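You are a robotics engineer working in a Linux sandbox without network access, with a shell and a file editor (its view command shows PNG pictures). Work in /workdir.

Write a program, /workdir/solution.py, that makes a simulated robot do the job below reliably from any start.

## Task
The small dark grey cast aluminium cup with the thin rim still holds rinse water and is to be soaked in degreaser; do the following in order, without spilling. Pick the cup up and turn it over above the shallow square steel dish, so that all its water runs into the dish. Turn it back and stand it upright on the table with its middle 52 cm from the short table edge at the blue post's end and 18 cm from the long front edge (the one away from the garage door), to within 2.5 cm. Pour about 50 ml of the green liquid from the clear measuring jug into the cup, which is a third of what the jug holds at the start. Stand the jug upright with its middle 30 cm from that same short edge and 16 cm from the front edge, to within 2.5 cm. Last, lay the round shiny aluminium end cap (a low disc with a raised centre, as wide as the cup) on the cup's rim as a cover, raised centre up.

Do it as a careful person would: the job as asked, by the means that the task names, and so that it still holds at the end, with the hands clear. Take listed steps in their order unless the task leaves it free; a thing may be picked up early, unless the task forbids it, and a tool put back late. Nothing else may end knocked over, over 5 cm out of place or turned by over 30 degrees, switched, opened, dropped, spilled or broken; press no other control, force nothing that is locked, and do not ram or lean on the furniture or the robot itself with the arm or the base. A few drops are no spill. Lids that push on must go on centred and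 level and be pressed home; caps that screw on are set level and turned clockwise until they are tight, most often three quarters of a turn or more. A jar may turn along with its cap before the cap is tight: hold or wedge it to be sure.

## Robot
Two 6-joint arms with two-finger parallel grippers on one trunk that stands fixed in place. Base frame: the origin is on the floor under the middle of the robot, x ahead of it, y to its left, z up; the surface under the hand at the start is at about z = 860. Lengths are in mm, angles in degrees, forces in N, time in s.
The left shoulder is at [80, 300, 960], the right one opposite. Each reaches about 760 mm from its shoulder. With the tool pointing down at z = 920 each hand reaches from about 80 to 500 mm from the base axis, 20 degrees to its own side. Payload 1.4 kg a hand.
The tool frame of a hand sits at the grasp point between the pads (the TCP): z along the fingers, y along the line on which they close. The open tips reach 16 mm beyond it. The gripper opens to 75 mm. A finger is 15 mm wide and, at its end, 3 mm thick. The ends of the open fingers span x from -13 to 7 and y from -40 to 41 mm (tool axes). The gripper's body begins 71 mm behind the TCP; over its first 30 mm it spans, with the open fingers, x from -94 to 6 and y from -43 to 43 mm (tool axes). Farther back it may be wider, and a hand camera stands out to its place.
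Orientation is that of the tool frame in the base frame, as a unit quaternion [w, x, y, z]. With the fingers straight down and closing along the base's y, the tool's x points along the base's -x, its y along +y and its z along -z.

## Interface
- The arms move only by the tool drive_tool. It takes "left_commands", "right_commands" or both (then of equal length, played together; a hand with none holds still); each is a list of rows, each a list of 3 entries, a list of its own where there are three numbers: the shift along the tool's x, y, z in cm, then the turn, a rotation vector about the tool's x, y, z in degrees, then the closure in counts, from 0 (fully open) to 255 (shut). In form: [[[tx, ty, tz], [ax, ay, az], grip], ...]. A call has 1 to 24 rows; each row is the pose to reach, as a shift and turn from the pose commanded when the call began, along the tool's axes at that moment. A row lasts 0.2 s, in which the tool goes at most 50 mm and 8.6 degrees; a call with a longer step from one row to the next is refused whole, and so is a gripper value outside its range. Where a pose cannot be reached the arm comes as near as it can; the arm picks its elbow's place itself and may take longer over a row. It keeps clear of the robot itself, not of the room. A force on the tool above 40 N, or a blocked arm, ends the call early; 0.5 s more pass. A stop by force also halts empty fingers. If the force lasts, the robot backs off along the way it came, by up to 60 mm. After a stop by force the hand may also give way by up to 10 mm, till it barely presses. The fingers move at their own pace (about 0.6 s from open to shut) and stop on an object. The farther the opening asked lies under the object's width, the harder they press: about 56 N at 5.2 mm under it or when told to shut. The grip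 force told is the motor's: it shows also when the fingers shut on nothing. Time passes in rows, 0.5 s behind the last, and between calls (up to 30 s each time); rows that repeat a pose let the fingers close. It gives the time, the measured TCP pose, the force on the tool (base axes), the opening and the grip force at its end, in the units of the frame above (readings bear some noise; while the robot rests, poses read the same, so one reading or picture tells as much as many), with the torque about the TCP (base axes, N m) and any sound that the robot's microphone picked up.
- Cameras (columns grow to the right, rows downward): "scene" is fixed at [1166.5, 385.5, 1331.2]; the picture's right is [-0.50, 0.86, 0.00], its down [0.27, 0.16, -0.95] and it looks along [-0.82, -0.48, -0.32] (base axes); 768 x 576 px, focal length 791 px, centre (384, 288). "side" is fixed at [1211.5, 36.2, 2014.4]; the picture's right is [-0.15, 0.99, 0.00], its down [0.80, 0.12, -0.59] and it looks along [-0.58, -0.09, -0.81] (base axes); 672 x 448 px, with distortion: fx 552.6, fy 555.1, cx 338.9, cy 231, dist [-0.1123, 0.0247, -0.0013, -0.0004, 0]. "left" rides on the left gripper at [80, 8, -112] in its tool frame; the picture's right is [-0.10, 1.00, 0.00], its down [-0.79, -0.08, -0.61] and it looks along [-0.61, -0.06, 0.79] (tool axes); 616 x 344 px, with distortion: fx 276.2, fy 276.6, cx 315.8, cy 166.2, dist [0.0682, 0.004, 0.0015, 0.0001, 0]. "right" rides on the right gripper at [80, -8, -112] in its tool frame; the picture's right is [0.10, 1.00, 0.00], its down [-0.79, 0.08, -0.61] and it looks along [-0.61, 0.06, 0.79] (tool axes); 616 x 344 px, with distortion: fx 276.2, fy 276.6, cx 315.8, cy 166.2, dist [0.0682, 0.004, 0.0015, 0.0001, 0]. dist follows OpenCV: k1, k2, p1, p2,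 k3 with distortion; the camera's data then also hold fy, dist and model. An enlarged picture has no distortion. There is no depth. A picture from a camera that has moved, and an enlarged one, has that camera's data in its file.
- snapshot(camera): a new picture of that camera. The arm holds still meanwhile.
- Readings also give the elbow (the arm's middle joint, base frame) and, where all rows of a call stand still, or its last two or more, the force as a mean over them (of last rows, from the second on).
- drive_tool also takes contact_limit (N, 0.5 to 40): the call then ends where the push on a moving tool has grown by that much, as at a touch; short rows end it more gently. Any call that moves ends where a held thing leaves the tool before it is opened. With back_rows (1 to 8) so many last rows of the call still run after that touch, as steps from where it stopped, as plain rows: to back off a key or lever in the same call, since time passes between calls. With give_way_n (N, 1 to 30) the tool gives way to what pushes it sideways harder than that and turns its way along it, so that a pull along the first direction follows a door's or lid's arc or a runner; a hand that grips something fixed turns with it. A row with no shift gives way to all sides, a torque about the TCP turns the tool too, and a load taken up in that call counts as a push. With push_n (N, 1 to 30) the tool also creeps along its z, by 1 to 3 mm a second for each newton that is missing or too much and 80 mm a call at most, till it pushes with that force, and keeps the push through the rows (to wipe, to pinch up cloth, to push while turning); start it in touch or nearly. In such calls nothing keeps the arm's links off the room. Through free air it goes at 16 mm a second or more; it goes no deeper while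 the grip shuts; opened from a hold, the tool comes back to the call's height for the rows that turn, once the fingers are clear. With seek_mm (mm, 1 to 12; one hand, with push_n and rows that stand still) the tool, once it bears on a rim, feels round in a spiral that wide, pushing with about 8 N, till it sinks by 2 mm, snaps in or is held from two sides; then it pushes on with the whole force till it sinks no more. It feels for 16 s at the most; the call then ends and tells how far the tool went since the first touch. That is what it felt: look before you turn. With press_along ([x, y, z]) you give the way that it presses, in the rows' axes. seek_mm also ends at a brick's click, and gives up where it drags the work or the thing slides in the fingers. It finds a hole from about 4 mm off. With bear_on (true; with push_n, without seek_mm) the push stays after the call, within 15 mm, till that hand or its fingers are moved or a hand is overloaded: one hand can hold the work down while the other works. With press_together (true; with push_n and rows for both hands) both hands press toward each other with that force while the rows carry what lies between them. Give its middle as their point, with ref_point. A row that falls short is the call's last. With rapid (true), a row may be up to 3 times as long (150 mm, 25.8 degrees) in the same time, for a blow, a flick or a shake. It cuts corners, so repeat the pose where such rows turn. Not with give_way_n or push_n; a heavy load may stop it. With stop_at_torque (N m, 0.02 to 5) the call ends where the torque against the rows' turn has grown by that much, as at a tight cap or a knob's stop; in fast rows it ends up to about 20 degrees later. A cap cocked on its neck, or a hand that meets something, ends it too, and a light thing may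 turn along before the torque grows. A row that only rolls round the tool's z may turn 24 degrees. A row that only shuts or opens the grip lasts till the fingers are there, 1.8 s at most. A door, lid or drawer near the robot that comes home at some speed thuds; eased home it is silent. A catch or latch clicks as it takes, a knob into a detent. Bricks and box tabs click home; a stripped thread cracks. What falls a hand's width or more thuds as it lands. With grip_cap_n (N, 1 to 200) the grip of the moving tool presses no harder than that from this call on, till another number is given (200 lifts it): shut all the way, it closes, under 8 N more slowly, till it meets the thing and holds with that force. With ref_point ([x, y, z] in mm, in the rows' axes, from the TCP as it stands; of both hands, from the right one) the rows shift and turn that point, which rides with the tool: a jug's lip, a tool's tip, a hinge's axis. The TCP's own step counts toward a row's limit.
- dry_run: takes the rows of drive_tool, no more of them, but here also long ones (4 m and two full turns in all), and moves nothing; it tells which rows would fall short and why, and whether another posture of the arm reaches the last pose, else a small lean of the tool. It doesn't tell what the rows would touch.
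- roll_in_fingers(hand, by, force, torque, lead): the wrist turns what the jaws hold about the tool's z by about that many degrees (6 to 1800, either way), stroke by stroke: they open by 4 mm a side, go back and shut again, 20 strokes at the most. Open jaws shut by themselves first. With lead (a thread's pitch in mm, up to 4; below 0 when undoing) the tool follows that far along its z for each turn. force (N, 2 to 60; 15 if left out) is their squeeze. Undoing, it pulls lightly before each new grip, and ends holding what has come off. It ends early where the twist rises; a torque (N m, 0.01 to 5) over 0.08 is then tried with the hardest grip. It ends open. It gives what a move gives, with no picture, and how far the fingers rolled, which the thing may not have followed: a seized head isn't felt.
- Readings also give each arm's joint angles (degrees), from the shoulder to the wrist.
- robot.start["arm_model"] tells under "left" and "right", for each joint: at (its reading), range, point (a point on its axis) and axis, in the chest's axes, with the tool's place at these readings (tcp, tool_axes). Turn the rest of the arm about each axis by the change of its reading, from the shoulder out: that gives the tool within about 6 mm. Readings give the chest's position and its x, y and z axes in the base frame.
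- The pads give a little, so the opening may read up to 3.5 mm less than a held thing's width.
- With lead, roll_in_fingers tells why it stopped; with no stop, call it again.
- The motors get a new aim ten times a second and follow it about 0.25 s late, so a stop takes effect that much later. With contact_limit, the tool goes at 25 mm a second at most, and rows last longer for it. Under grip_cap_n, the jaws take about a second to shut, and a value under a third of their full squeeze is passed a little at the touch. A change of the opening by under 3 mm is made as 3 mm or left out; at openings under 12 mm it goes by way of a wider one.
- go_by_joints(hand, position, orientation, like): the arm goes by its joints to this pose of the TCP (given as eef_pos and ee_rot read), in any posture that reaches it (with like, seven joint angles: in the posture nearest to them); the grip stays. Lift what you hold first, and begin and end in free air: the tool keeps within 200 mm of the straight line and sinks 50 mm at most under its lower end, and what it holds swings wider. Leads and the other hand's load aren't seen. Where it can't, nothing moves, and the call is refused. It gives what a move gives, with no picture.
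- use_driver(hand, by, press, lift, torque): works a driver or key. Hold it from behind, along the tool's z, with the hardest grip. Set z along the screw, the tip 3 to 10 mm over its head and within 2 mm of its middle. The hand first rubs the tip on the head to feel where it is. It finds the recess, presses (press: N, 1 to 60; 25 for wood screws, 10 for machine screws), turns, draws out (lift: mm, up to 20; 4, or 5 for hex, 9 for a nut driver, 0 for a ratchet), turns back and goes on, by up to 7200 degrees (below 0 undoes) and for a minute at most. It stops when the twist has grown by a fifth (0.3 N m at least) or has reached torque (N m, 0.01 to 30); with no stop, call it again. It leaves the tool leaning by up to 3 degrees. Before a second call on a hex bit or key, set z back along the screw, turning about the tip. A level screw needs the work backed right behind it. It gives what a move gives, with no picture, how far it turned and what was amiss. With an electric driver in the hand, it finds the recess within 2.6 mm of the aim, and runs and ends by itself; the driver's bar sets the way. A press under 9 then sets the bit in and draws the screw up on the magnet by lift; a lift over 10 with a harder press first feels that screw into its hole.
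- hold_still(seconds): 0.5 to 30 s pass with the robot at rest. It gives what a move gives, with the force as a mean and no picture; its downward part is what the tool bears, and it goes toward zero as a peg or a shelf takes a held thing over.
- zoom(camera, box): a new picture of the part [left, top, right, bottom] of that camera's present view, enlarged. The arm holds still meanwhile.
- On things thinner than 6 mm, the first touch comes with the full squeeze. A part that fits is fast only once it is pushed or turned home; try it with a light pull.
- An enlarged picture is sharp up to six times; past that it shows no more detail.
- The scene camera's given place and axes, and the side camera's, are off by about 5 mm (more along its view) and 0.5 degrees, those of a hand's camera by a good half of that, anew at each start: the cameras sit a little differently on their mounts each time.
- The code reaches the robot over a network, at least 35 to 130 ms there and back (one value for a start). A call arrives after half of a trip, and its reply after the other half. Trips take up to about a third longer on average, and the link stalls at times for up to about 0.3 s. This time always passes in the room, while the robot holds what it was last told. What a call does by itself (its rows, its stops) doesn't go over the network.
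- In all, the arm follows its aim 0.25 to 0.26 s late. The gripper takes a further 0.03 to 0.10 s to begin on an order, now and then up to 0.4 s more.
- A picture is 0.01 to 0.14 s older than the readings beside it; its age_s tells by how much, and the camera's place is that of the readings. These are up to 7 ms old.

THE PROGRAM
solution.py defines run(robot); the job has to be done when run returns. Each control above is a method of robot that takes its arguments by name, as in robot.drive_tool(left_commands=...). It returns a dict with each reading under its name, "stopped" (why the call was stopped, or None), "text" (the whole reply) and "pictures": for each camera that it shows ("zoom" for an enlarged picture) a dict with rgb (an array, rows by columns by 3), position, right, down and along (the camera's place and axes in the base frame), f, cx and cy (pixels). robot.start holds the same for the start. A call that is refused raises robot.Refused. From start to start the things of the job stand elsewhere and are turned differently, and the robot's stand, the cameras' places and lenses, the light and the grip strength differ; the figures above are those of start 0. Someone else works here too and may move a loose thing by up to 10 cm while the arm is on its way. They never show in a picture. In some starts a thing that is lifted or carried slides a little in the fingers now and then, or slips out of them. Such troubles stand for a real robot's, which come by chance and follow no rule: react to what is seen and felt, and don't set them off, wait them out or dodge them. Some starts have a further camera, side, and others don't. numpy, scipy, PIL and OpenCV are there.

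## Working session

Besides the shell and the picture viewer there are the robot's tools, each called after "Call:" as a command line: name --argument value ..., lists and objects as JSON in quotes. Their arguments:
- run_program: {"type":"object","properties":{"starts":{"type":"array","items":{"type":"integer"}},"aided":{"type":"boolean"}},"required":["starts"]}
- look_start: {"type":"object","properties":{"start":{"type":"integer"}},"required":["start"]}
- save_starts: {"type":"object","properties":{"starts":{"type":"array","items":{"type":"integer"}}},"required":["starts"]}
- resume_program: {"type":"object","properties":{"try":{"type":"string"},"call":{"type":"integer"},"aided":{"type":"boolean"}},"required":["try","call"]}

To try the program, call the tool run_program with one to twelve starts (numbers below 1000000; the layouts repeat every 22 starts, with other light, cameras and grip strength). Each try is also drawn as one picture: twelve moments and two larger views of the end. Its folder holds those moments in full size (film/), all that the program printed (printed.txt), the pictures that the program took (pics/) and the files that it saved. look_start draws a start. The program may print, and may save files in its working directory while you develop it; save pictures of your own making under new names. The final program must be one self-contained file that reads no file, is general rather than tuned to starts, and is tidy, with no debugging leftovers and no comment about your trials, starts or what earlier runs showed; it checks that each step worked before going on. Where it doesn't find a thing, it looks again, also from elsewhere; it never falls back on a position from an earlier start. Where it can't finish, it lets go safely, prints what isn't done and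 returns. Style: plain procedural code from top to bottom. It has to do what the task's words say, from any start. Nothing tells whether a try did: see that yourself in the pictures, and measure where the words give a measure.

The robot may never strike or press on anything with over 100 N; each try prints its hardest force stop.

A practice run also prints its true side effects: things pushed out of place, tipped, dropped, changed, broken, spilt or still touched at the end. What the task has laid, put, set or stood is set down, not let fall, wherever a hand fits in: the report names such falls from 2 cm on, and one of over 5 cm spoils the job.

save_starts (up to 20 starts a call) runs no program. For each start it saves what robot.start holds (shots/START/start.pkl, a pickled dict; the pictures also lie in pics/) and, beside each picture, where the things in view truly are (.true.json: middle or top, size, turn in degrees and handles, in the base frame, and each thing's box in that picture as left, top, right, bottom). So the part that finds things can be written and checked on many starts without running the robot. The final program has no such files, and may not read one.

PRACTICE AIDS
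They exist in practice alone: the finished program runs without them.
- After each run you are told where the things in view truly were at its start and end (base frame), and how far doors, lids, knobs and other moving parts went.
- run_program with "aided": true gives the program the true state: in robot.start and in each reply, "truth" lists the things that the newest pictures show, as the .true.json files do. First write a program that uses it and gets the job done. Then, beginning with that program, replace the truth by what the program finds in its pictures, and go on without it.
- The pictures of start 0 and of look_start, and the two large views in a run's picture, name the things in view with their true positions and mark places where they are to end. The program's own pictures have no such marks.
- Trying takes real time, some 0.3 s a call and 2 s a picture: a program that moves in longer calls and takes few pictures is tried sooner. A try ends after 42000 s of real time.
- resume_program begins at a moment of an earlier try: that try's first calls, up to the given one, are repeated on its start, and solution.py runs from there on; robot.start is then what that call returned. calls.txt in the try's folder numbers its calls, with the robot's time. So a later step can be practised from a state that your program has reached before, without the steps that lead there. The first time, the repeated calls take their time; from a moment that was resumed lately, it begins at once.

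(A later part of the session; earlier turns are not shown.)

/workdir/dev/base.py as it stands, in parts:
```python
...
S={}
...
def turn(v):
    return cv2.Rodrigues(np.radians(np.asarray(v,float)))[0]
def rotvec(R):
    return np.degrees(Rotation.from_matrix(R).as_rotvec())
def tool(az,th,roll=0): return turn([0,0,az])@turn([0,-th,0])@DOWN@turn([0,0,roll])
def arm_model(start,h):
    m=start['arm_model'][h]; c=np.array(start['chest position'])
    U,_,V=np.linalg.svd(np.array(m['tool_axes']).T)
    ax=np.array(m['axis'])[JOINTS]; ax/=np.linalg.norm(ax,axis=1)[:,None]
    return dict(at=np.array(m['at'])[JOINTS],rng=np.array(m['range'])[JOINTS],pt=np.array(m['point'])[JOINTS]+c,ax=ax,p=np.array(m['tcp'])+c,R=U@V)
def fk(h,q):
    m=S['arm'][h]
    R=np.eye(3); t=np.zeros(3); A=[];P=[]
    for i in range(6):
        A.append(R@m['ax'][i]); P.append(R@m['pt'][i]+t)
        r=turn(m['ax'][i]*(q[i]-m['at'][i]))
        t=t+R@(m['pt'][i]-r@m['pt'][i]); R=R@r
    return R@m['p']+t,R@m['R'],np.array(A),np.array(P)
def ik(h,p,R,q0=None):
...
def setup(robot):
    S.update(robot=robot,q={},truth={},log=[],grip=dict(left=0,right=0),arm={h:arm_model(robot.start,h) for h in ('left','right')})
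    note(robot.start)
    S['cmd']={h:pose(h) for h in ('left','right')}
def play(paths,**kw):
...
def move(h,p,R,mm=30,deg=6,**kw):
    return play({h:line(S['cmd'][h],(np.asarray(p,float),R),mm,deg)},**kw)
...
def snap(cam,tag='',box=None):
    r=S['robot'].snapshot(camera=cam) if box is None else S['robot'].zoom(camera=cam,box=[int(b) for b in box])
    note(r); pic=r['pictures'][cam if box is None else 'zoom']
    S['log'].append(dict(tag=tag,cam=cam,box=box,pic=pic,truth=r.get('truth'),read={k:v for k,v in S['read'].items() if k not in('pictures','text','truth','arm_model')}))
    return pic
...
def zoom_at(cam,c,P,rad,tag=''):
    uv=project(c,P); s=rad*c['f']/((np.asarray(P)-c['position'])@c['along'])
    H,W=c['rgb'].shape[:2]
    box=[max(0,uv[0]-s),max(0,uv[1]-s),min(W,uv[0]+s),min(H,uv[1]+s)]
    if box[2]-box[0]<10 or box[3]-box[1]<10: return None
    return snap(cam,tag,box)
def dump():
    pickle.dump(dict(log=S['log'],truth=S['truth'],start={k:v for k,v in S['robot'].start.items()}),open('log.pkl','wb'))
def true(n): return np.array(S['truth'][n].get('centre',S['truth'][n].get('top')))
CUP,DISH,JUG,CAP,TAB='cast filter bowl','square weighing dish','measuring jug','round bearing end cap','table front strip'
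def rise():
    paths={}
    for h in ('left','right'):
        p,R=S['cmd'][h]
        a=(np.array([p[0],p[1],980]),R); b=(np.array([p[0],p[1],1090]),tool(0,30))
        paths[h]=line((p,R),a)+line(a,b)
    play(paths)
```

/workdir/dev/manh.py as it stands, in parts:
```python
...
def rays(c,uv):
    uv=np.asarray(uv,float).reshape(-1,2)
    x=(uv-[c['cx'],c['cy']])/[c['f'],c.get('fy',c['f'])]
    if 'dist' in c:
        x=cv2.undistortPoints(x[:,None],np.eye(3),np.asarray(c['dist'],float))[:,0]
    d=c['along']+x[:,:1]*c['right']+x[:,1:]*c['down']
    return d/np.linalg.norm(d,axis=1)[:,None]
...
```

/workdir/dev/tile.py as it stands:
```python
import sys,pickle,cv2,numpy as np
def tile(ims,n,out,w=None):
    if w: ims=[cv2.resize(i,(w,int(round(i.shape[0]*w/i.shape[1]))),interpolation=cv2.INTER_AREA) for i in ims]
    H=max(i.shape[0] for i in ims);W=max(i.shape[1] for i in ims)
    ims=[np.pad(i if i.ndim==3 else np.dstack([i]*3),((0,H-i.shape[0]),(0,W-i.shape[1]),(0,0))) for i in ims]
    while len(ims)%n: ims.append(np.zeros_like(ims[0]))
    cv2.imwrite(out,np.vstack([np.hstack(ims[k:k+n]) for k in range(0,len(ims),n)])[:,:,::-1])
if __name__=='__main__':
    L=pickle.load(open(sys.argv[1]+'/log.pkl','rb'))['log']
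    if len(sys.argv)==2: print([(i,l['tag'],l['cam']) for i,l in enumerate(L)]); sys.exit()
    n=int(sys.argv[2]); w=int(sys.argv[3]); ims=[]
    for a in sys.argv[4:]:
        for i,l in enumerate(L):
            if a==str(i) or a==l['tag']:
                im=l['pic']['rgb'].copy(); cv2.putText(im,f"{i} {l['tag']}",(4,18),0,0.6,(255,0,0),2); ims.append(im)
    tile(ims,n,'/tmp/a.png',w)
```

```bash
cd /workdir; cat > dev/aik.py <<'E'
import sys; sys.path.insert(0,'/workdir/dev')
from base import *
st=pickle.load(open('/workdir/shots/0/start.pkl','rb'))
S['arm']={h:arm_model(st,h) for h in('left','right')}
def dims(h):
    m=S['arm'][h]; pt=m['pt']; z=m['R'][:,2]
    W=pt[5]+z*((pt[4]-pt[5])@z)
    f=pt[3]-pt[2]; out=np.cross(m['ax'][1],[0,0,1])
    m.update(W=m['R'].T@(W-m['p']),off=(pt[1]-pt[0])@out,L1=np.linalg.norm(pt[2]-pt[1]),L2=np.linalg.norm(f),L3=np.linalg.norm(W-pt[3]),bend=np.degrees(np.arctan2(f@out,f[2]))-m['at'][1]-m['at'][2],sgn=np.sign(m['ax'][0][2]))
for h in S['arm']: dims(h)
def solve(h,p,R):
    m=S['arm'][h]; W=p+R@m['W']; z=R[...,2]
    d=W-m['pt'][0]; a=np.arctan2(d[...,1],d[...,0])
    out=np.stack([np.cos(a),np.sin(a),0*a],-1); n=np.stack([-np.sin(a),np.cos(a),0*a],-1); up=np.array([0,0,1.])
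    zn=(z*n).sum(-1); link=np.arctan2((z*out).sum(-1),z[...,2])%(2*np.pi)
    dl=out*np.sin(link)[...,None]+up*np.cos(link)[...,None]
    P5=W-m['L3']*dl; sh=np.r_[m['pt'][0][:2],m['pt'][1][2]]+m['off']*out
    r,hh=((P5-sh)*out).sum(-1),(P5-sh)[...,2]
    ce=(r*r+hh*hh-m['L1']**2-m['L2']**2)/(2*m['L1']*m['L2'])
    e=np.arccos(np.clip(ce,-1,1)); q2=np.arctan2(r,hh)-np.arctan2(m['L2']*np.sin(e),m['L1']+m['L2']*np.cos(e))
    x0=np.cross(n,dl)
    q7=np.arctan2(-(R[...,1]*x0).sum(-1),(R[...,0]*x0).sum(-1))
    q=np.degrees(np.stack([a*m['sgn'],q2,e,link-q2-e,np.arcsin(np.clip(zn,-1,1)),q7],-1))
    q[...,2]-=m['bend']; q[...,3]+=m['bend']; q[...,3]=(q[...,3]+180)%360-180
    q[...,4]=90-m['sgn']*q[...,4]; q[...,5]*=m['sgn']
    mg=np.minimum(q-m['rng'][:,0],m['rng'][:,1]-q).min(-1)
    mg=np.minimum(mg,np.where(ce>1,-(ce-1)*100,np.degrees(e)))
    E=sh+m['L1']*(out*np.sin(q2)[...,None]+up*np.cos(q2)[...,None])
    return q,mg,E,P5,W,x0
if __name__=='__main__':
  for h in S['arm']:
    print({k:S['arm'][h][k] for k in('W','off','L1','L2','L3','bend','sgn')})
    for q in ([20,30,80,30,120,40],[-30,50,40,-20,50,-70]):
        p,R,_,_=fk(h,q); print(solve(h,p,R)[:2])
E
python3 dev/aik.py
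cat > dev/search1.py <<'E'
from aik import *
h='right'
HAND=np.array([[7,37,16,3],[7,-37,16,3],[6,60,-71,5],[6,-60,-71,5],[-94,60,-75,5],[-94,-60,-75,5],[80,-8,-112,18],[-44,0,-130,35],[-44,0,-180,35]])
def Rz(a): return Rotation.from_rotvec(np.radians(a).reshape(-1,1)*[0,0,1]).as_matrix()
for thg in (40,50):
 for dish in ([452,-132],[567,-396],[630,-197]):
  az0=np.degrees(np.arctan2(dish[1]+300,dish[0]-60))
  print(thg,dish)
  for psi in (-90,-75,-60,-45,-30,0,30,45,60,75,90):
    Rg=tool(0,thg); u=turn([0,0,psi])@[1,0,0]; axis=np.cross([0,0,1],u); lip=u*30+[0,0,15]
    al=np.arange(-180,180,5.); s=''
    for tau in (0,45,70,90,110,130,150,170):
        Rc=Rz(az0+al)@turn(axis*tau)
        H=np.interp(tau,[0,60,90,110,130,150,180],[90,70,45,60,95,125,160])
        p=np.array([*dish,860+H])-Rc@lip; R=Rc@Rg
        q,mg,E,P5,W,x0=solve(h,p,R)
        lo=np.minimum(((R@HAND[:,:3].T)[:,2]+p[:,2:]-HAND[:,3]).min(1),np.minimum(P5[:,2]-45,(W-60*x0)[:,2]-40))-860
        ok=(mg>4)&(lo>15)
        d=np.diff(np.r_[0,ok,0].astype(int)); s+=f' {tau}:'+','.join(f'{al[a]:.0f}..{al[b-1]:.0f}' for a,b in zip(np.where(d==1)[0],np.where(d==-1)[0]))
    if psi>=0: print('  ',psi,s)
E
cd dev; python3 search1.py
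```

```text
{'W': array([-4.40395406e+01, -1.55153850e-02, -1.66340352e+02]), 'off': np.float64(20.000221099092602), 'L1': np.float64(264.03522492273635), 'L2': np.float64(252.30515254350234), 'L3': np.float64(73.9902798247275), 'bend': np.float64(-13.757805699233302), 'sgn': np.float64(-1.0)}
(array([ 20.00086251,  29.99686886,  80.00147553,  30.00337801,
       120.00784374,  40.00731371]), np.float64(57.99215625753611))
(array([-29.99954767,  49.9962352 ,  40.00198657, -19.99727218,
        50.00464866, -69.99521639]), np.float64(26.244180871460827))
{'W': array([-4.39620097e+01, -5.96408622e-04, -1.66331380e+02]), 'off': np.float64(19.999991900004925), 'L1': np.float64(263.9455436259534), 'L2': np.float64(252.24955896889102), 'L3': np.float64(74.02182965225118), 'bend': np.float64(-13.7860492054091), 'sgn': np.float64(1.0)}
(array([ 19.99630056,  29.99652749,  80.00056936,  29.99788618,
       119.99924359,  39.99551032]), np.float64(58.0007564135652))
(array([-30.00341001,  49.99121823,  40.00752139, -20.00154586,
        50.00021289, -70.00294788]), np.float64(26.221472181935134))
40 [452, -132]
   0  0:-85..85 45:-115..-60,60..115 70:-120..-90,90..120 90:-120..-95,95..120 110:-120..-105,105..120 130: 150: 170:
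   30  0:-85..80 45:-5..105 70:35..105 90:-155..-145,45..95 110: 130: 150: 170:
   45  0:-85..80 45:-15..100 70:15..100 90: 110: 130: 150: 170:
   60  0:-90..80 45:-25..100 70:-5..95 90: 110: 130: 150: 170:
   75  0:-90..80 45:-35..95 70:-15..100 90: 110: 130: 150: 170:
   90  0:-90..80 45:-40..95 70:-25..100 90: 110: 130: 150: 170:
40 [567, -396]
   0  0:-70..70 45: 70:-120..-110,110..120 90:-120..-105,105..120 110:-115..-105,105..115 130: 150: 170:
   30  0:-75..65 45:35..105 70:50..100 90:55..95 110: 130: 150: 170:
   45  0:-75..65 45:10..100 70:25..95 90: 110: 130: 150: 170:
   60  0:-75..60 45:-10..100 70:10..95 90: 110: 130: 150: 170:
   75  0:-75..60 45:-20..100 70:-10..100 90: 110: 130: 150: 170:
   90  0:-75..60 45:-30..95 70:-25..105 90: 110: 130: 150: 170:
40 [630, -197]
   0  0:-50..50 45: 70: 90:-115..-115,115..115 110:-115..-115,115..115 130: 150: 170:
   30  0:-55..45 45: 70:70..100 90:65..90 110: 130: 150: 170:
   45  0:-55..40 45:45..100 70:45..95 90: 110: 130: 150: 170:
   60  0:-60..35 45:20..100 70:20..95 90: 110: 130: 150: 170:
   75  0:-60..35 45:0..100 70:0..100 90: 110: 130: 150: 170:
   90  0:-60..30 45:-15..100 70:-15..105 90: 110: 130: 150: 170:
50 [452, -132]
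   0  0:-80..80 45:-110..110 70:-120..-85,85..120 90:-125..-90,90..125 110:-120..-100,100..120 130:-115..-110,110..115 150: 170:
   30  0:-80..80 45:-30..100 70:20..100 90:-155..-150,35..95 110:-160..-155,50..85 130:65..65 150: 170:
   45  0:-80..80 45:-35..95 70:0..95 90:15..85 110: 130: 150: 170:
   60  0:-85..80 45:-40..95 70:-15..90 90:-5..80 110: 130: 150: 170:
   75  0:-85..80 45:-45..90 70:-25..90 90: 110: 130: 150: 170:
   90  0:-85..80 45:-50..90 70:-35..95 90: 110: 130: 150: 170:
50 [567, -396]
   0  0:-70..70 45: 70:-120..-115,115..120 90:-120..-105,105..120 110:-120..-105,105..120 130:-110..-110,110..110 150: 170:
   30  0:-75..70 45:5..100 70:40..100 90:50..95 110:-160..-160,55..80 130:60..60 150: 170:
   45  0:-75..65 45:-10..95 70:15..95 90:25..85 110: 130: 150: 170:
   60  0:-75..65 45:-25..95 70:-5..90 90:5..80 110: 130: 150: 170:
   75  0:-75..65 45:-35..95 70:-20..95 90: 110: 130: 150: 170:
   90  0:-75..65 45:-40..90 70:-35..95 90: 110: 130: 150: 170:
50 [630, -197]
   0  0:-55..55 45: 70: 90:-120..-120,120..120 110:-115..-115,115..115 130: 150: 170:
   30  0:-60..55 45: 70:65..100 90:65..90 110:65..80 130:60..60 150: 170:
   45  0:-65..50 45:20..95 70:35..95 90:35..85 110: 130: 150: 170:
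   60  0:-65..50 45:-5..95 70:10..90 90:15..80 110: 130: 150: 170:
   75  0:-65..45 45:-20..95 70:-10..95 90: 110: 130: 150: 170:
   90  0:-65..45 45:-30..95 70:-25..100 90: 110: 130: 150: 170:
```

```bash
cd /workdir/dev; cat > search2.py <<'E'
from aik import *
from scipy.ndimage import minimum_filter
import time
h='right'
HAND=np.array([[7,37,16,3],[7,-37,16,3],[6,60,-71,5],[6,-60,-71,5],[-94,60,-75,5],[-94,-60,-75,5],[80,-8,-112,18],[-44,0,-130,35],[-44,0,-180,35]])
def RV(v): return Rotation.from_rotvec(np.radians(v).reshape(-1,3)).as_matrix().reshape(v.shape+(3,))
def table(dish,thg,tau,psis,als,Hs):
    az0=np.degrees(np.arctan2(dish[1]+300,dish[0]-60))
    ps,al,H=np.meshgrid(psis,als,Hs,indexing='ij')
    u=np.stack([np.cos(np.radians(ps)),np.sin(np.radians(ps)),0*ps],-1)
    Rc=RV((az0+al-ps)[...,None]*[0,0,1.])@RV(np.cross([0,0,1],u)*tau)
    lip=u*30+[0,0,15]
    p=np.array([*dish,860])+H[...,None]*[0,0,1]-(Rc@lip[...,None])[...,0]; R=Rc@tool(0,thg)
    q,mg,E,P5,W,x0=solve(h,p,R)
    lo=np.minimum(((R@HAND[:,:3].T)[...,2,:]+p[...,2:]-HAND[:,3]).min(-1),np.minimum(P5[...,2]-45,(W-60*x0)[...,2]-40))-860
    bottom=H-55*np.cos(np.radians(tau))
    return q,mg,np.minimum(lo,bottom-12)
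if __name__=='__main__':
  als=np.arange(-180,180,5.);Hs=np.arange(30,300,10.)
  for dish in ([452,-132],[630,-197]):
    print(dish)
    for psi in (0,-15,-30,-45,-60,-75,-90):
      s=''
      for tau in (0,40,60,80,100,110,120,130,140,150,170):
        q,mg,lo=table(dish,52,tau,[psi],als,Hs); ok=((mg>4)&(lo>15))[0]; ok[als>20]=0
        if ok.any():
            k=np.where(ok.any(0))[0]; a=als[ok[:,k[0]]]; s+=f' {tau}:H{Hs[k[0]]:.0f}-{Hs[k[-1]]:.0f}[{a.min():.0f},{a.max():.0f}]'
      print(' ',psi,s)
E
python3 search2.py
```

```text
[452, -132]
  0  0:H90-290[-80,20] 40:H70-160[-100,20] 60:H60-110[-115,-65] 80:H40-180[-120,-85] 100:H30-270[-125,-90] 110:H30-270[-120,-95] 120:H50-290[-120,-105] 130:H70-290[-120,-110]
  -15  0:H90-290[-95,20] 40:H70-180[-120,20] 60:H60-180[-120,-30] 80:H40-260[-125,-65] 100:H30-290[-120,-80] 110:H50-290[-120,-85] 120:H60-290[-115,-90] 130:H80-290[-110,-100]
  -30  0:H90-290[-110,20] 40:H70-230[-130,20] 60:H60-250[-130,-25] 80:H40-290[-130,-55] 100:H40-290[-120,-70] 110:H60-290[-115,-75] 120:H80-290[-105,-85] 130:H90-290[-95,-90]
  -45  0:H90-290[-125,20] 40:H70-280[-140,0] 60:H60-290[-140,-30] 80:H40-290[-135,-50] 100:H50-290[-120,-65] 110:H70-290[-110,-70] 120:H90-290[-95,-75]
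  -60  0:H90-290[-140,20] 40:H70-290[-150,-10] 60:H60-290[-150,-35] 80:H40-290[-145,-50] 100:H60-290[-130,-60] 110:H80-290[-105,-65]
  -75  0:H90-290[-155,10] 40:H70-290[-165,-25] 60:H60-290[-165,-40] 80:H40-290[-165,-50] 100:H70-290[-165,-70] 110:H100-290[-180,-175] 120:H180-290[-170,-170] 130:H250-290[-170,-170]
  -90  0:H90-290[-170,-5] 40:H70-290[-175,-35] 60:H60-290[-180,-50] 80:H50-290[-180,-55] 100:H130-290[-135,-90] 110:H180-290[-145,-110] 120:H230-290[-145,-135] 130:H280-290[-145,-145]
[630, -197]
  0  0:H90-290[-60,20] 100:H30-100[-120,-115] 110:H30-90[-115,-115] 120:H50-140[-115,-115]
  -15  0:H90-290[-70,20] 80:H40-100[-120,-110] 100:H30-170[-115,-105] 110:H50-170[-110,-105] 120:H60-160[-105,-105] 130:H80-110[-100,-100]
  -30  0:H90-290[-85,20] 60:H60-100[-130,-95] 80:H40-200[-125,-90] 100:H40-250[-115,-90] 110:H60-270[-110,-90] 120:H80-250[-100,-90] 130:H90-180[-90,-90]
  -45  0:H90-280[-95,20] 40:H70-140[-130,-50] 60:H60-180[-140,-70] 80:H40-270[-135,-80] 100:H50-290[-120,-80] 110:H70-290[-105,-80] 120:H90-290[-90,-80]
  -60  0:H90-280[-110,5] 40:H70-200[-150,-45] 60:H60-250[-155,-65] 80:H40-290[-145,-70] 100:H60-290[-125,-70] 110:H80-290[-100,-70] 120:H100-250[-70,-70]
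  -75  0:H90-270[-125,-10] 40:H70-250[-165,-50] 60:H60-290[-170,-60] 80:H40-290[-170,-65] 100:H70-290[-170,-65] 110:H90-290[-180,-160] 120:H100-290[-180,-170] 130:H170-290[-170,-170] 140:H250-290[-170,-170]
  -90  0:H90-260[-140,-25] 40:H70-290[-180,-55] 60:H60-290[-180,-60] 80:H50-290[-180,-60] 100:H70-290[-175,-80] 110:H90-290[-125,-120] 120:H160-290[-135,-130] 130:H230-290[-150,-145] 140:H290-290[-150,-150]
```

```bash
cd /workdir; cat > dev/e2.py <<'E'
def polar(h,az,r,z,th):
    s=1 if h=='left' else -1
    a=-s*az
    return np.array([60+r*np.cos(np.radians(a)),300*s+r*np.sin(np.radians(a)),z]),tool(a,th)
def jpath(h,p,R,deg=5):
    q0,_=ik(h,*S['cmd'][h]); q1,e=ik(h,p,R,q0)
    if e>1: print('ik fail',h,p,e)
    a=fk(h,q0); b=fk(h,q1)
    n=int(np.ceil(1.5*max(np.abs(q1-q0).max()/deg,np.linalg.norm(a[0]-b[0])/30,np.linalg.norm(rotvec(a[1]@b[1].T))/deg)))+1
    s=np.arange(1,n+1)/n; s=s*s*(3-2*s)
    return [fk(h,q0+(q1-q0)*t)[:2] for t in s]
def az_of(h,p): return np.degrees(np.arctan2(p[1]-(300 if h=='left' else -300),p[0]-60))
def run(robot):
    setup(robot)
    try:
        rise()
        for v in [(0,320,1110,30),(0,220,1060,14),(32,260,1060,14),(32,350,1110,30)]:
            play({h:jpath(h,*polar(h,*v)) for h in ('left','right')})
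            for h in ('left','right'): snap(h,'survey')
        play({h:jpath(h,*polar(h,-25 if h=='left' else 10,260,1080,20)) for h in ('left','right')})
        for h in ('left','right'): snap(h,'survey')
        for cam in ('scene','side'):
            if cam in robot.start['pictures']:
                c=snap(cam,'fixed'); zoom_at(cam,c,true(JUG),105,'jug')
        h='right'
        for n,z,th in ((CUP,900,52),(CAP,884,45)):
            p=np.array([*true(n)[:2],z]); R=tool(az_of(h,p),th)
            play({h:jpath(h,p-R[:,2]*150+[0,0,20],R)})
            for back in (120,45):
                move(h,p-R[:,2]*back,R); c=snap(h,'near'+n[:4]); zoom_at(h,c,true(n),65,'z'+n[:4])
            move(h,p-R[:,2]*150+[0,0,20],R)
        play({h:jpath(h,*polar(h,0,260,1080,20))})
        h='left'; p=true(JUG)+[0,-80,8]; R=tool(0,62)
        play({h:jpath(h,p-R[:,2]*170+[0,0,40],R)})
        for back in (150,80):
            move(h,p-R[:,2]*back,R); c=snap(h,'nearjug'); zoom_at(h,c,true(JUG)+[0,-30,0],110,'zjug')
        move(h,p-R[:,2]*170+[0,0,40],R)
        for g in (110,190,255):
            S['grip'].update(left=g,right=g); play({k:[S['cmd'][k]]*3 for k in ('left','right')})
            if true(CUP)[0]>600:
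                snap('left','grip'); snap('right','grip')
    finally: dump()
E
cat dev/base.py dev/e2.py > solution.py
```

```text
(no output)
```

Call:
run_program --starts '[0,2,3,6,8,11,16,18]' --aided true

```text
start 0: the program ran to its end; ended at 56 s after 54 calls; force stops 0; side effects: none; picture: runs/005_start0/film.png
truly, at the start (base frame, mm): cast filter bowl middle [614.0, -58.0, 888.0], turned 128.0 degrees; square weighing dish middle [522.0, -298.0, 866.0], turned -68.0 degrees; table front strip top [525.0, -320.0, 860.0], turned -90.0 degrees; measuring jug middle [578.0, 94.0, 932.0], turned -90.0 degrees; round bearing end cap middle [640.0, -150.0, 868.0], turned -90.0 degrees; steel spur gear middle [725.0, -455.0, 874.0], turned -90.0 degrees; set-screw shaft collar middle [700.0, -530.0, 867.0], turned -90.0 degrees; dark v-belt sheave middle [804.0, 252.0, 872.0], turned -90.0 degrees; split coupling cover middle [810.0, 376.0, 892.0], turned -90.0 degrees; scrubbing brush middle [815.0, -465.0, 877.0], turned -8.0 degrees
truly, at the end (base frame, mm): cast filter bowl middle [614.0, -58.0, 888.0], turned 128.0 degrees; square weighing dish middle [522.0, -298.0, 866.0], turned -68.0 degrees; table front strip top [525.0, -320.0, 860.0], turned -90.0 degrees; measuring jug middle [578.0, 94.0, 932.0], turned -90.0 degrees; round bearing end cap middle [640.0, -150.0, 868.0], turned -90.0 degrees; bearing inner ring middle [821.0, 113.0, 892.0], turned to 0.0 degrees (shut 0.0, open 360.0)
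truly, parts that move: bearing inner ring turns from 0 (shut) to 360 (open) degrees: 0 at the start, 0 to 0 on the way, 0 at the end

start 2: the program ran to its end; ended at 51 s after 48 calls; force stops 0; side effects: none; picture: runs/005_start2/film.png
truly, at the start (base frame, mm): cast filter bowl middle [459.0, 46.0, 888.0], turned -15.0 degrees; square weighing dish middle [452.0, -201.0, 866.0], turned 3.0 degrees; table front strip top [525.0, -270.0, 860.0], turned -90.0 degrees; measuring jug middle [628.0, 225.0, 932.0], turned -90.0 degrees; round bearing end cap middle [611.0, -160.0, 868.0], turned -121.0 degrees; dark v-belt sheave middle [804.0, 302.0, 872.0], turned -90.0 degrees; split coupling cover middle [810.0, 426.0, 892.0], turned -90.0 degrees; steel spur gear middle [725.0, -405.0, 874.0], turned -90.0 degrees; set-screw shaft collar middle [700.0, -480.0, 867.0], turned -90.0 degrees; bearing inner ring middle [821.0, 163.0, 892.0], turned to 0.0 degrees (shut 0.0, open 360.0); black pillow block bearing middle [823.0, 163.0, 893.0], turned -90.0 degrees
truly, at the end (base frame, mm): cast filter bowl middle [459.0, 46.0, 888.0], turned -15.0 degrees; square weighing dish middle [452.0, -201.0, 866.0], turned 3.0 degrees; table front strip top [525.0, -270.0, 860.0], turned -90.0 degrees; measuring jug middle [628.0, 225.0, 932.0], turned -90.0 degrees; round bearing end cap middle [611.0, -160.0, 868.0], turned -121.0 degrees; bearing inner ring middle [821.0, 163.0, 892.0], turned to 0.0 degrees (shut 0.0, open 360.0); black pillow block bearing middle [823.0, 163.0, 893.0], turned -90.0 degrees; dark v-belt sheave middle [804.0, 302.0, 872.0], turned -90.0 degrees
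truly, parts that move: bearing inner ring turns from 0 (shut) to 360 (open) degrees: 0 at the start, 0 to 0 on the way, 0 at the end; long puller jaw turns from -4 (shut) to 45 (open) degrees: -0 at the start, -0 to -0 on the way, -0 at the end; short puller jaw turns from -4 (shut) to 45 (open) degrees: -0 at the start, -0 to -0 on the way, -0 at the end

start 3: the program ran to its end; ended at 51 s after 48 calls; force stops 0; side effects: none; picture: runs/005_start3/film.png
truly, at the start (base frame, mm): cast filter bowl middle [558.0, 13.0, 888.0], turned -92.0 degrees; square weighing dish middle [458.0, -187.0, 866.0], turned -40.0 degrees; table front strip top [475.0, -270.0, 860.0], turned -90.0 degrees; measuring jug middle [488.0, 287.0, 932.0], turned -90.0 degrees; round bearing end cap middle [590.0, -100.0, 868.0], turned -90.0 degrees; steel spur gear middle [675.0, -405.0, 874.0], turned -90.0 degrees; set-screw shaft collar middle [650.0, -480.0, 867.0], turned -90.0 degrees; dark v-belt sheave middle [754.0, 302.0, 872.0], turned -90.0 degrees
truly, at the end (base frame, mm): cast filter bowl middle [558.0, 13.0, 888.0], turned -92.0 degrees; square weighing dish middle [458.0, -187.0, 866.0], turned -40.0 degrees; table front strip top [475.0, -270.0, 860.0], turned -90.0 degrees; measuring jug middle [488.0, 287.0, 932.0], turned -90.0 degrees; round bearing end cap middle [590.0, -100.0, 868.0], turned -90.0 degrees; steel spur gear middle [675.0, -405.0, 874.0], turned -90.0 degrees; set-screw shaft collar middle [650.0, -480.0, 867.0], turned -90.0 degrees
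truly, parts that move: bearing inner ring turns from 0 (shut) to 360 (open) degrees: 0 at the start, 0 to 0 on the way, 0 at the end

start 6: the program ran to its end; ended at 52 s after 48 calls; force stops 0; side effects: none; picture: runs/005_start6/film.png
truly, at the start (base frame, mm): cast filter bowl middle [577.0, -20.0, 888.0], turned 37.0 degrees; square weighing dish middle [542.0, -175.0, 866.0], turned 97.0 degrees; table front strip top [575.0, -220.0, 860.0], turned -90.0 degrees; measuring jug middle [680.0, 357.0, 932.0], turned -90.0 degrees; round bearing end cap middle [690.0, -50.0, 868.0], turned -90.0 degrees; set-screw shaft collar middle [750.0, -430.0, 867.0], turned -90.0 degrees; steel spur gear middle [775.0, -355.0, 874.0], turned -90.0 degrees; tin with rust-guard oil middle [765.0, -545.0, 882.0], turned -90.0 degrees
truly, at the end (base frame, mm): cast filter bowl middle [577.0, -20.0, 888.0], turned 37.0 degrees; square weighing dish middle [542.0, -175.0, 866.0], turned 97.0 degrees; table front strip top [575.0, -220.0, 860.0], turned -90.0 degrees; measuring jug middle [680.0, 357.0, 932.0], turned -90.0 degrees; round bearing end cap middle [690.0, -50.0, 868.0], turned -90.0 degrees; dark v-belt sheave middle [854.0, 352.0, 872.0], turned -90.0 degrees; bearing inner ring middle [871.0, 213.0, 892.0], turned to 0.0 degrees (shut 0.0, open 360.0); black pillow block bearing middle [873.0, 213.0, 893.0], turned -90.0 degrees; split coupling cover middle [860.0, 476.0, 892.0], turned -90.0 degrees; polished stepped shaft middle [922.0, 327.0, 873.0], turned -90.0 degrees
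truly, parts that move: bearing inner ring turns from 0 (shut) to 360 (open) degrees: 0 at the start, 0 to 0 on the way, 0 at the end; long puller jaw turns from -4 (shut) to 45 (open) degrees: -0 at the start, -0 to -0 on the way, -0 at the end; short puller jaw turns from -4 (shut) to 45 (open) degrees: -0 at the start, -0 to -0 on the way, -0 at the end

start 8: the program ran to its end; ended at 51 s after 47 calls; force stops 1, the hardest at 54 N; side effects: measuring jug tipped; spilled 146 ml or g; measuring jug is still touched; something was spilt; picture: runs/005_start8/film.png
truly, at the start (base frame, mm): cast filter bowl middle [457.0, 35.0, 888.0], turned 84.0 degrees; square weighing dish middle [501.0, -220.0, 866.0], turned 9.0 degrees; table front strip top [475.0, -270.0, 860.0], turned -90.0 degrees; measuring jug middle [404.0, 188.0, 932.0], turned -90.0 degrees; round bearing end cap middle [590.0, -100.0, 868.0], turned -90.0 degrees; dark v-belt sheave middle [754.0, 302.0, 872.0], turned -90.0 degrees; split coupling cover middle [760.0, 426.0, 892.0], turned -90.0 degrees; steel spur gear middle [675.0, -405.0, 874.0], turned -90.0 degrees; bearing inner ring middle [771.0, 163.0, 892.0], turned to 0.0 degrees (shut 0.0, open 360.0); black pillow block bearing middle [773.0, 163.0, 893.0], turned -90.0 degrees; set-screw shaft collar middle [650.0, -480.0, 867.0], turned -90.0 degrees; polished stepped shaft middle [822.0, 277.0, 873.0], turned -90.0 degrees; long puller jaw middle [878.0, 285.0, 868.0], turned to -0.0 degrees (shut -4.0, open 45.0); scrubbing brush middle [765.0, -415.0, 877.0], turned -8.0 degrees; tin with rust-guard oil middle [665.0, -595.0, 882.0], turned -90.0 degrees; short puller jaw middle [899.0,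 253.0, 868.0], turned to -0.0 degrees (shut -4.0, open 45.0)
truly, at the end (base frame, mm): cast filter bowl middle [475.0, 32.0, 888.0], turned 80.0 degrees; square weighing dish middle [501.0, -218.0, 866.0], turned 8.0 degrees; table front strip top [475.0, -270.0, 860.0], turned -90.0 degrees; measuring jug middle [175.0, 99.0, 108.0], turned -168.0 degrees; round bearing end cap middle [590.0, -100.0, 868.0], turned -90.0 degrees; steel spur gear middle [675.0, -405.0, 874.0], turned -90.0 degrees; set-screw shaft collar middle [650.0, -480.0, 867.0], turned -90.0 degrees; bearing inner ring middle [771.0, 163.0, 892.0], turned to 0.0 degrees (shut 0.0, open 360.0); black pillow block bearing middle [773.0, 163.0, 893.0], turned -90.0 degrees
truly, parts that move: bearing inner ring turns from 0 (shut) to 360 (open) degrees: 0 at the start, 0 to 0 on the way, 0 at the end; long puller jaw turns from -4 (shut) to 45 (open) degrees: -0 at the start, -0 to -0 on the way, -0 at the end; short puller jaw turns from -4 (shut) to 45 (open) degrees: -0 at the start, -0 to -0 on the way, -0 at the end
  ! ['left hand out of reach, approached as far as the arm can: row 3 (row 3: joint 4 at its end (1 is at the shoulder); short by 19.0 mm and 0.0 degrees)']
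  ! ['left hand out of reach, approached as far as the arm can: row 3 (row 3: joint 4 at its end (1 is at the shoulder); short by 20.0 mm and 3.0 degrees)']
  ! ['left hand out of reach, approached as far as the arm can: row 7 (row 7: joint 4 at its end (1 is at the shoulder); short by 9.0 mm and 2.0 degrees)']
  stopped stopped in row 3 (right hand): the force on the tool passed its limit at 54 N (the readings are from after the stop); the commanded pose is now the measured one
  ! ['heard: thud, thud']

start 11: the program ran to its end; ended at 54 s after 48 calls; force stops 0; side effects: none; picture: runs/005_start11/film.png
truly, at the start (base frame, mm): cast filter bowl middle [477.0, -112.0, 888.0], turned -22.0 degrees; square weighing dish middle [511.0, -373.0, 866.0], turned -173.0 degrees; table front strip top [525.0, -320.0, 860.0], turned -90.0 degrees; measuring jug middle [515.0, 192.0, 932.0], turned -90.0 degrees; round bearing end cap middle [613.0, -164.0, 868.0], turned 81.0 degrees; steel spur gear middle [725.0, -455.0, 874.0], turned -90.0 degrees; set-screw shaft collar middle [700.0, -530.0, 867.0], turned -90.0 degrees; scrubbing brush middle [815.0, -465.0, 877.0], turned -8.0 degrees
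truly, at the end (base frame, mm): cast filter bowl middle [477.0, -112.0, 888.0], turned -22.0 degrees; square weighing dish middle [511.0, -373.0, 866.0], turned -173.0 degrees; table front strip top [525.0, -320.0, 860.0], turned -90.0 degrees; measuring jug middle [515.0, 192.0, 932.0], turned -90.0 degrees; round bearing end cap middle [613.0, -164.0, 868.0], turned 81.0 degrees
truly, parts that move: bearing inner ring turns from 0 (shut) to 360 (open) degrees: 0 at the start, 0 to 0 on the way, 0 at the end

start 16: the program ran to its end; ended at 53 s after 48 calls; force stops 0; side effects: none; picture: runs/005_start16/film.png
truly, at the start (base frame, mm): cast filter bowl middle [580.0, -137.0, 888.0], turned -56.0 degrees; square weighing dish middle [561.0, -284.0, 866.0], turned -143.0 degrees; table front strip top [625.0, -270.0, 860.0], turned -90.0 degrees; measuring jug middle [647.0, 309.0, 932.0], turned -90.0 degrees; round bearing end cap middle [703.0, -187.0, 868.0], turned 160.0 degrees; steel spur gear middle [825.0, -405.0, 874.0], turned -90.0 degrees
truly, at the end (base frame, mm): cast filter bowl middle [580.0, -137.0, 888.0], turned -56.0 degrees; square weighing dish middle [561.0, -284.0, 866.0], turned -143.0 degrees; table front strip top [625.0, -270.0, 860.0], turned -90.0 degrees; measuring jug middle [647.0, 309.0, 932.0], turned -90.0 degrees; round bearing end cap middle [703.0, -187.0, 868.0], turned 160.0 degrees; dark v-belt sheave middle [904.0, 302.0, 872.0], turned -90.0 degrees
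truly, parts that move: bearing inner ring turns from 0 (shut) to 360 (open) degrees: 0 at the start, 0 to 0 on the way, 0 at the end

start 18: the program ran to its end; ended at 50 s after 48 calls; force stops 0; side effects: none; picture: runs/005_start18/film.png
truly, at the start (base frame, mm): cast filter bowl middle [454.0, 32.0, 888.0], turned 93.0 degrees; square weighing dish middle [443.0, -198.0, 866.0], turned 92.0 degrees; table front strip top [475.0, -220.0, 860.0], turned -90.0 degrees; measuring jug middle [584.0, 296.0, 932.0], turned -90.0 degrees; round bearing end cap middle [492.0, -52.0, 868.0], turned -165.0 degrees; dark v-belt sheave middle [754.0, 352.0, 872.0], turned -90.0 degrees; set-screw shaft collar middle [650.0, -430.0, 867.0], turned -90.0 degrees; steel spur gear middle [675.0, -355.0, 874.0], turned -90.0 degrees; bearing inner ring middle [771.0, 213.0, 892.0], turned to 0.0 degrees (shut 0.0, open 360.0); black pillow block bearing middle [773.0, 213.0, 893.0], turned -90.0 degrees; tin with rust-guard oil middle [665.0, -545.0, 882.0], turned -90.0 degrees
truly, at the end (base frame, mm): cast filter bowl middle [454.0, 32.0, 888.0], turned 93.0 degrees; square weighing dish middle [443.0, -198.0, 866.0], turned 92.0 degrees; table front strip top [475.0, -220.0, 860.0], turned -90.0 degrees; measuring jug middle [584.0, 296.0, 932.0], turned -90.0 degrees; round bearing end cap middle [492.0, -52.0, 868.0], turned -165.0 degrees; bearing inner ring middle [771.0, 213.0, 892.0], turned to 0.0 degrees (shut 0.0, open 360.0); black pillow block bearing middle [773.0, 213.0, 893.0], turned -90.0 degrees; dark v-belt sheave middle [754.0, 352.0, 872.0], turned -90.0 degrees; set-screw shaft collar middle [650.0, -430.0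, 867.0], turned -90.0 degrees; steel spur gear middle [675.0, -355.0, 874.0], turned -90.0 degrees; polished stepped shaft middle [822.0, 327.0, 873.0], turned -90.0 degrees
truly, parts that move: bearing inner ring turns from 0 (shut) to 360 (open) degrees: 0 at the start, 0 to 0 on the way, 0 at the end; short puller jaw turns from -4 (shut) to 45 (open) degrees: -0 at the start, -0 to -0 on the way, -0 at the end
```

```bash
cd /workdir; python3 dev/tile.py runs/005_start0; python3 dev/tile.py runs/005_start0 3 560 nearcast zcast nearroun zroun nearjug zjug
```

```text
[(0, 'survey', 'left'), (1, 'survey', 'right'), (2, 'survey', 'left'), (3, 'survey', 'right'), (4, 'survey', 'left'), (5, 'survey', 'right'), (6, 'survey', 'left'), (7, 'survey', 'right'), (8, 'survey', 'left'), (9, 'survey', 'right'), (10, 'fixed', 'scene'), (11, 'jug', 'scene'), (12, 'fixed', 'side'), (13, 'jug', 'side'), (14, 'nearcast', 'right'), (15, 'zcast', 'right'), (16, 'nearcast', 'right'), (17, 'zcast', 'right'), (18, 'nearroun', 'right'), (19, 'zroun', 'right'), (20, 'nearroun', 'right'), (21, 'zroun', 'right'), (22, 'nearjug', 'left'), (23, 'zjug', 'left'), (24, 'nearjug', 'left'), (25, 'zjug', 'left'), (26, 'grip', 'left'), (27, 'grip', 'right'), (28, 'grip', 'left'), (29, 'grip', 'right'), (30, 'grip', 'left'), (31, 'grip', 'right')]
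```

View /tmp/a.png

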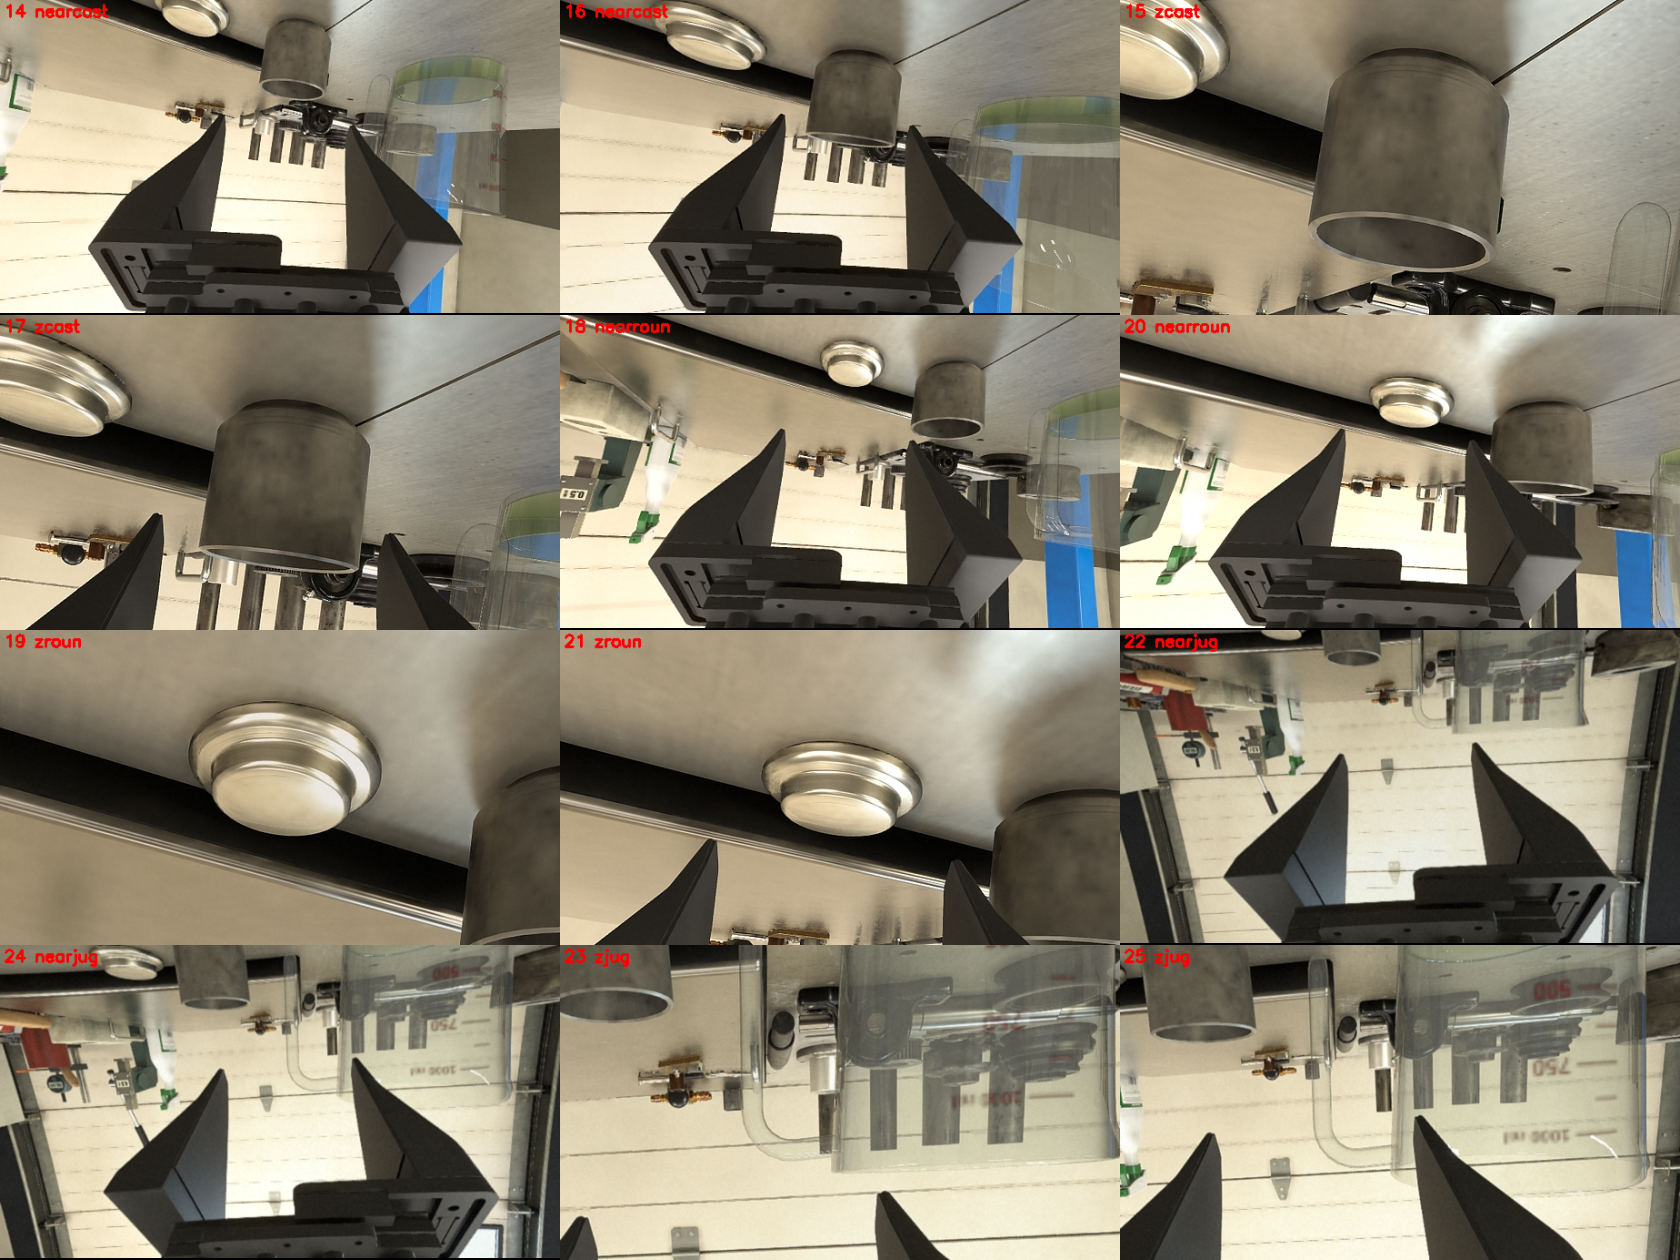

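```bash
cd /workdir
cat > dev/geo1.py <<'E'
from manh import *
import json
c=json.load(open('/workdir/runs/003_start0/pics/001_zoom.json')); c={k:np.array(v) if isinstance(v,list) else v for k,v in c.items()}
def onx(uv,x):
    d=rays(c,uv); return c['position']+d*((x-c['position'][0])/d[:,:1])
def onz(uv,z):
    d=rays(c,uv); return c['position']+d*((z-c['position'][2])/d[:,2:])
def circ(P):
    A=np.c_[2*P[:,:2],np.ones(len(P))]; s=np.linalg.lstsq(A,(P[:,:2]**2).sum(1),rcond=None)[0]; return s[:2].round(1),np.sqrt(s[2]+s[:2]@s[:2]).round(1)
print('rim',circ(onz([(224,112),(395,33),(390,192),(270,58),(270,163),(500,52)],1005)),'spout',onz([(601,150)],1005))
print('base',circ(onz([(250,478),(531,487),(392,554),(300,535),(480,535)],860)))
print('liq',circ(onz([(254,413),(529,423),(388,334),(395,492)],885)))
print('handle',onx([(140,130),(183,125),(148,300),(188,300),(168,331),(205,66),(200,107),(265,85)],578).round(1))
E
cd dev; python3 geo1.py; cd ..; python3 - <<'E'
import sys; sys.path.insert(0,'/workdir/dev')
from tile import *
ims=[]
for s in (2,3,6,11,16,18):
    L=pickle.load(open(f'/workdir/runs/005_start{s}/log.pkl','rb'))['log']
    for l in L:
        if l['tag']=='jug' and l['cam']=='scene': ims.append(l['pic']['rgb'][:,100:668])
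tile(ims,3,'/tmp/a.png',480)
E
```

```text
rim (array([572.5, 105.8]), np.float64(60.1)) spout [[ 567.33106245  176.67617316 1005.        ]]
base (array([570.4, 103.8]), np.float64(51.9))
liq (array([572.9, 105.7]), np.float64(49.0))
handle [[ 578.     3.1  972.4]
 [ 578.    21.8  979.2]
 [ 578.     5.5  901.5]
 [ 578.    23.3  906.9]
 [ 578.    14.3  890.8]
 [ 578.    31.2 1005. ]
 [ 578.    29.   988.3]
 [ 578.    55.9 1003.6]]
```

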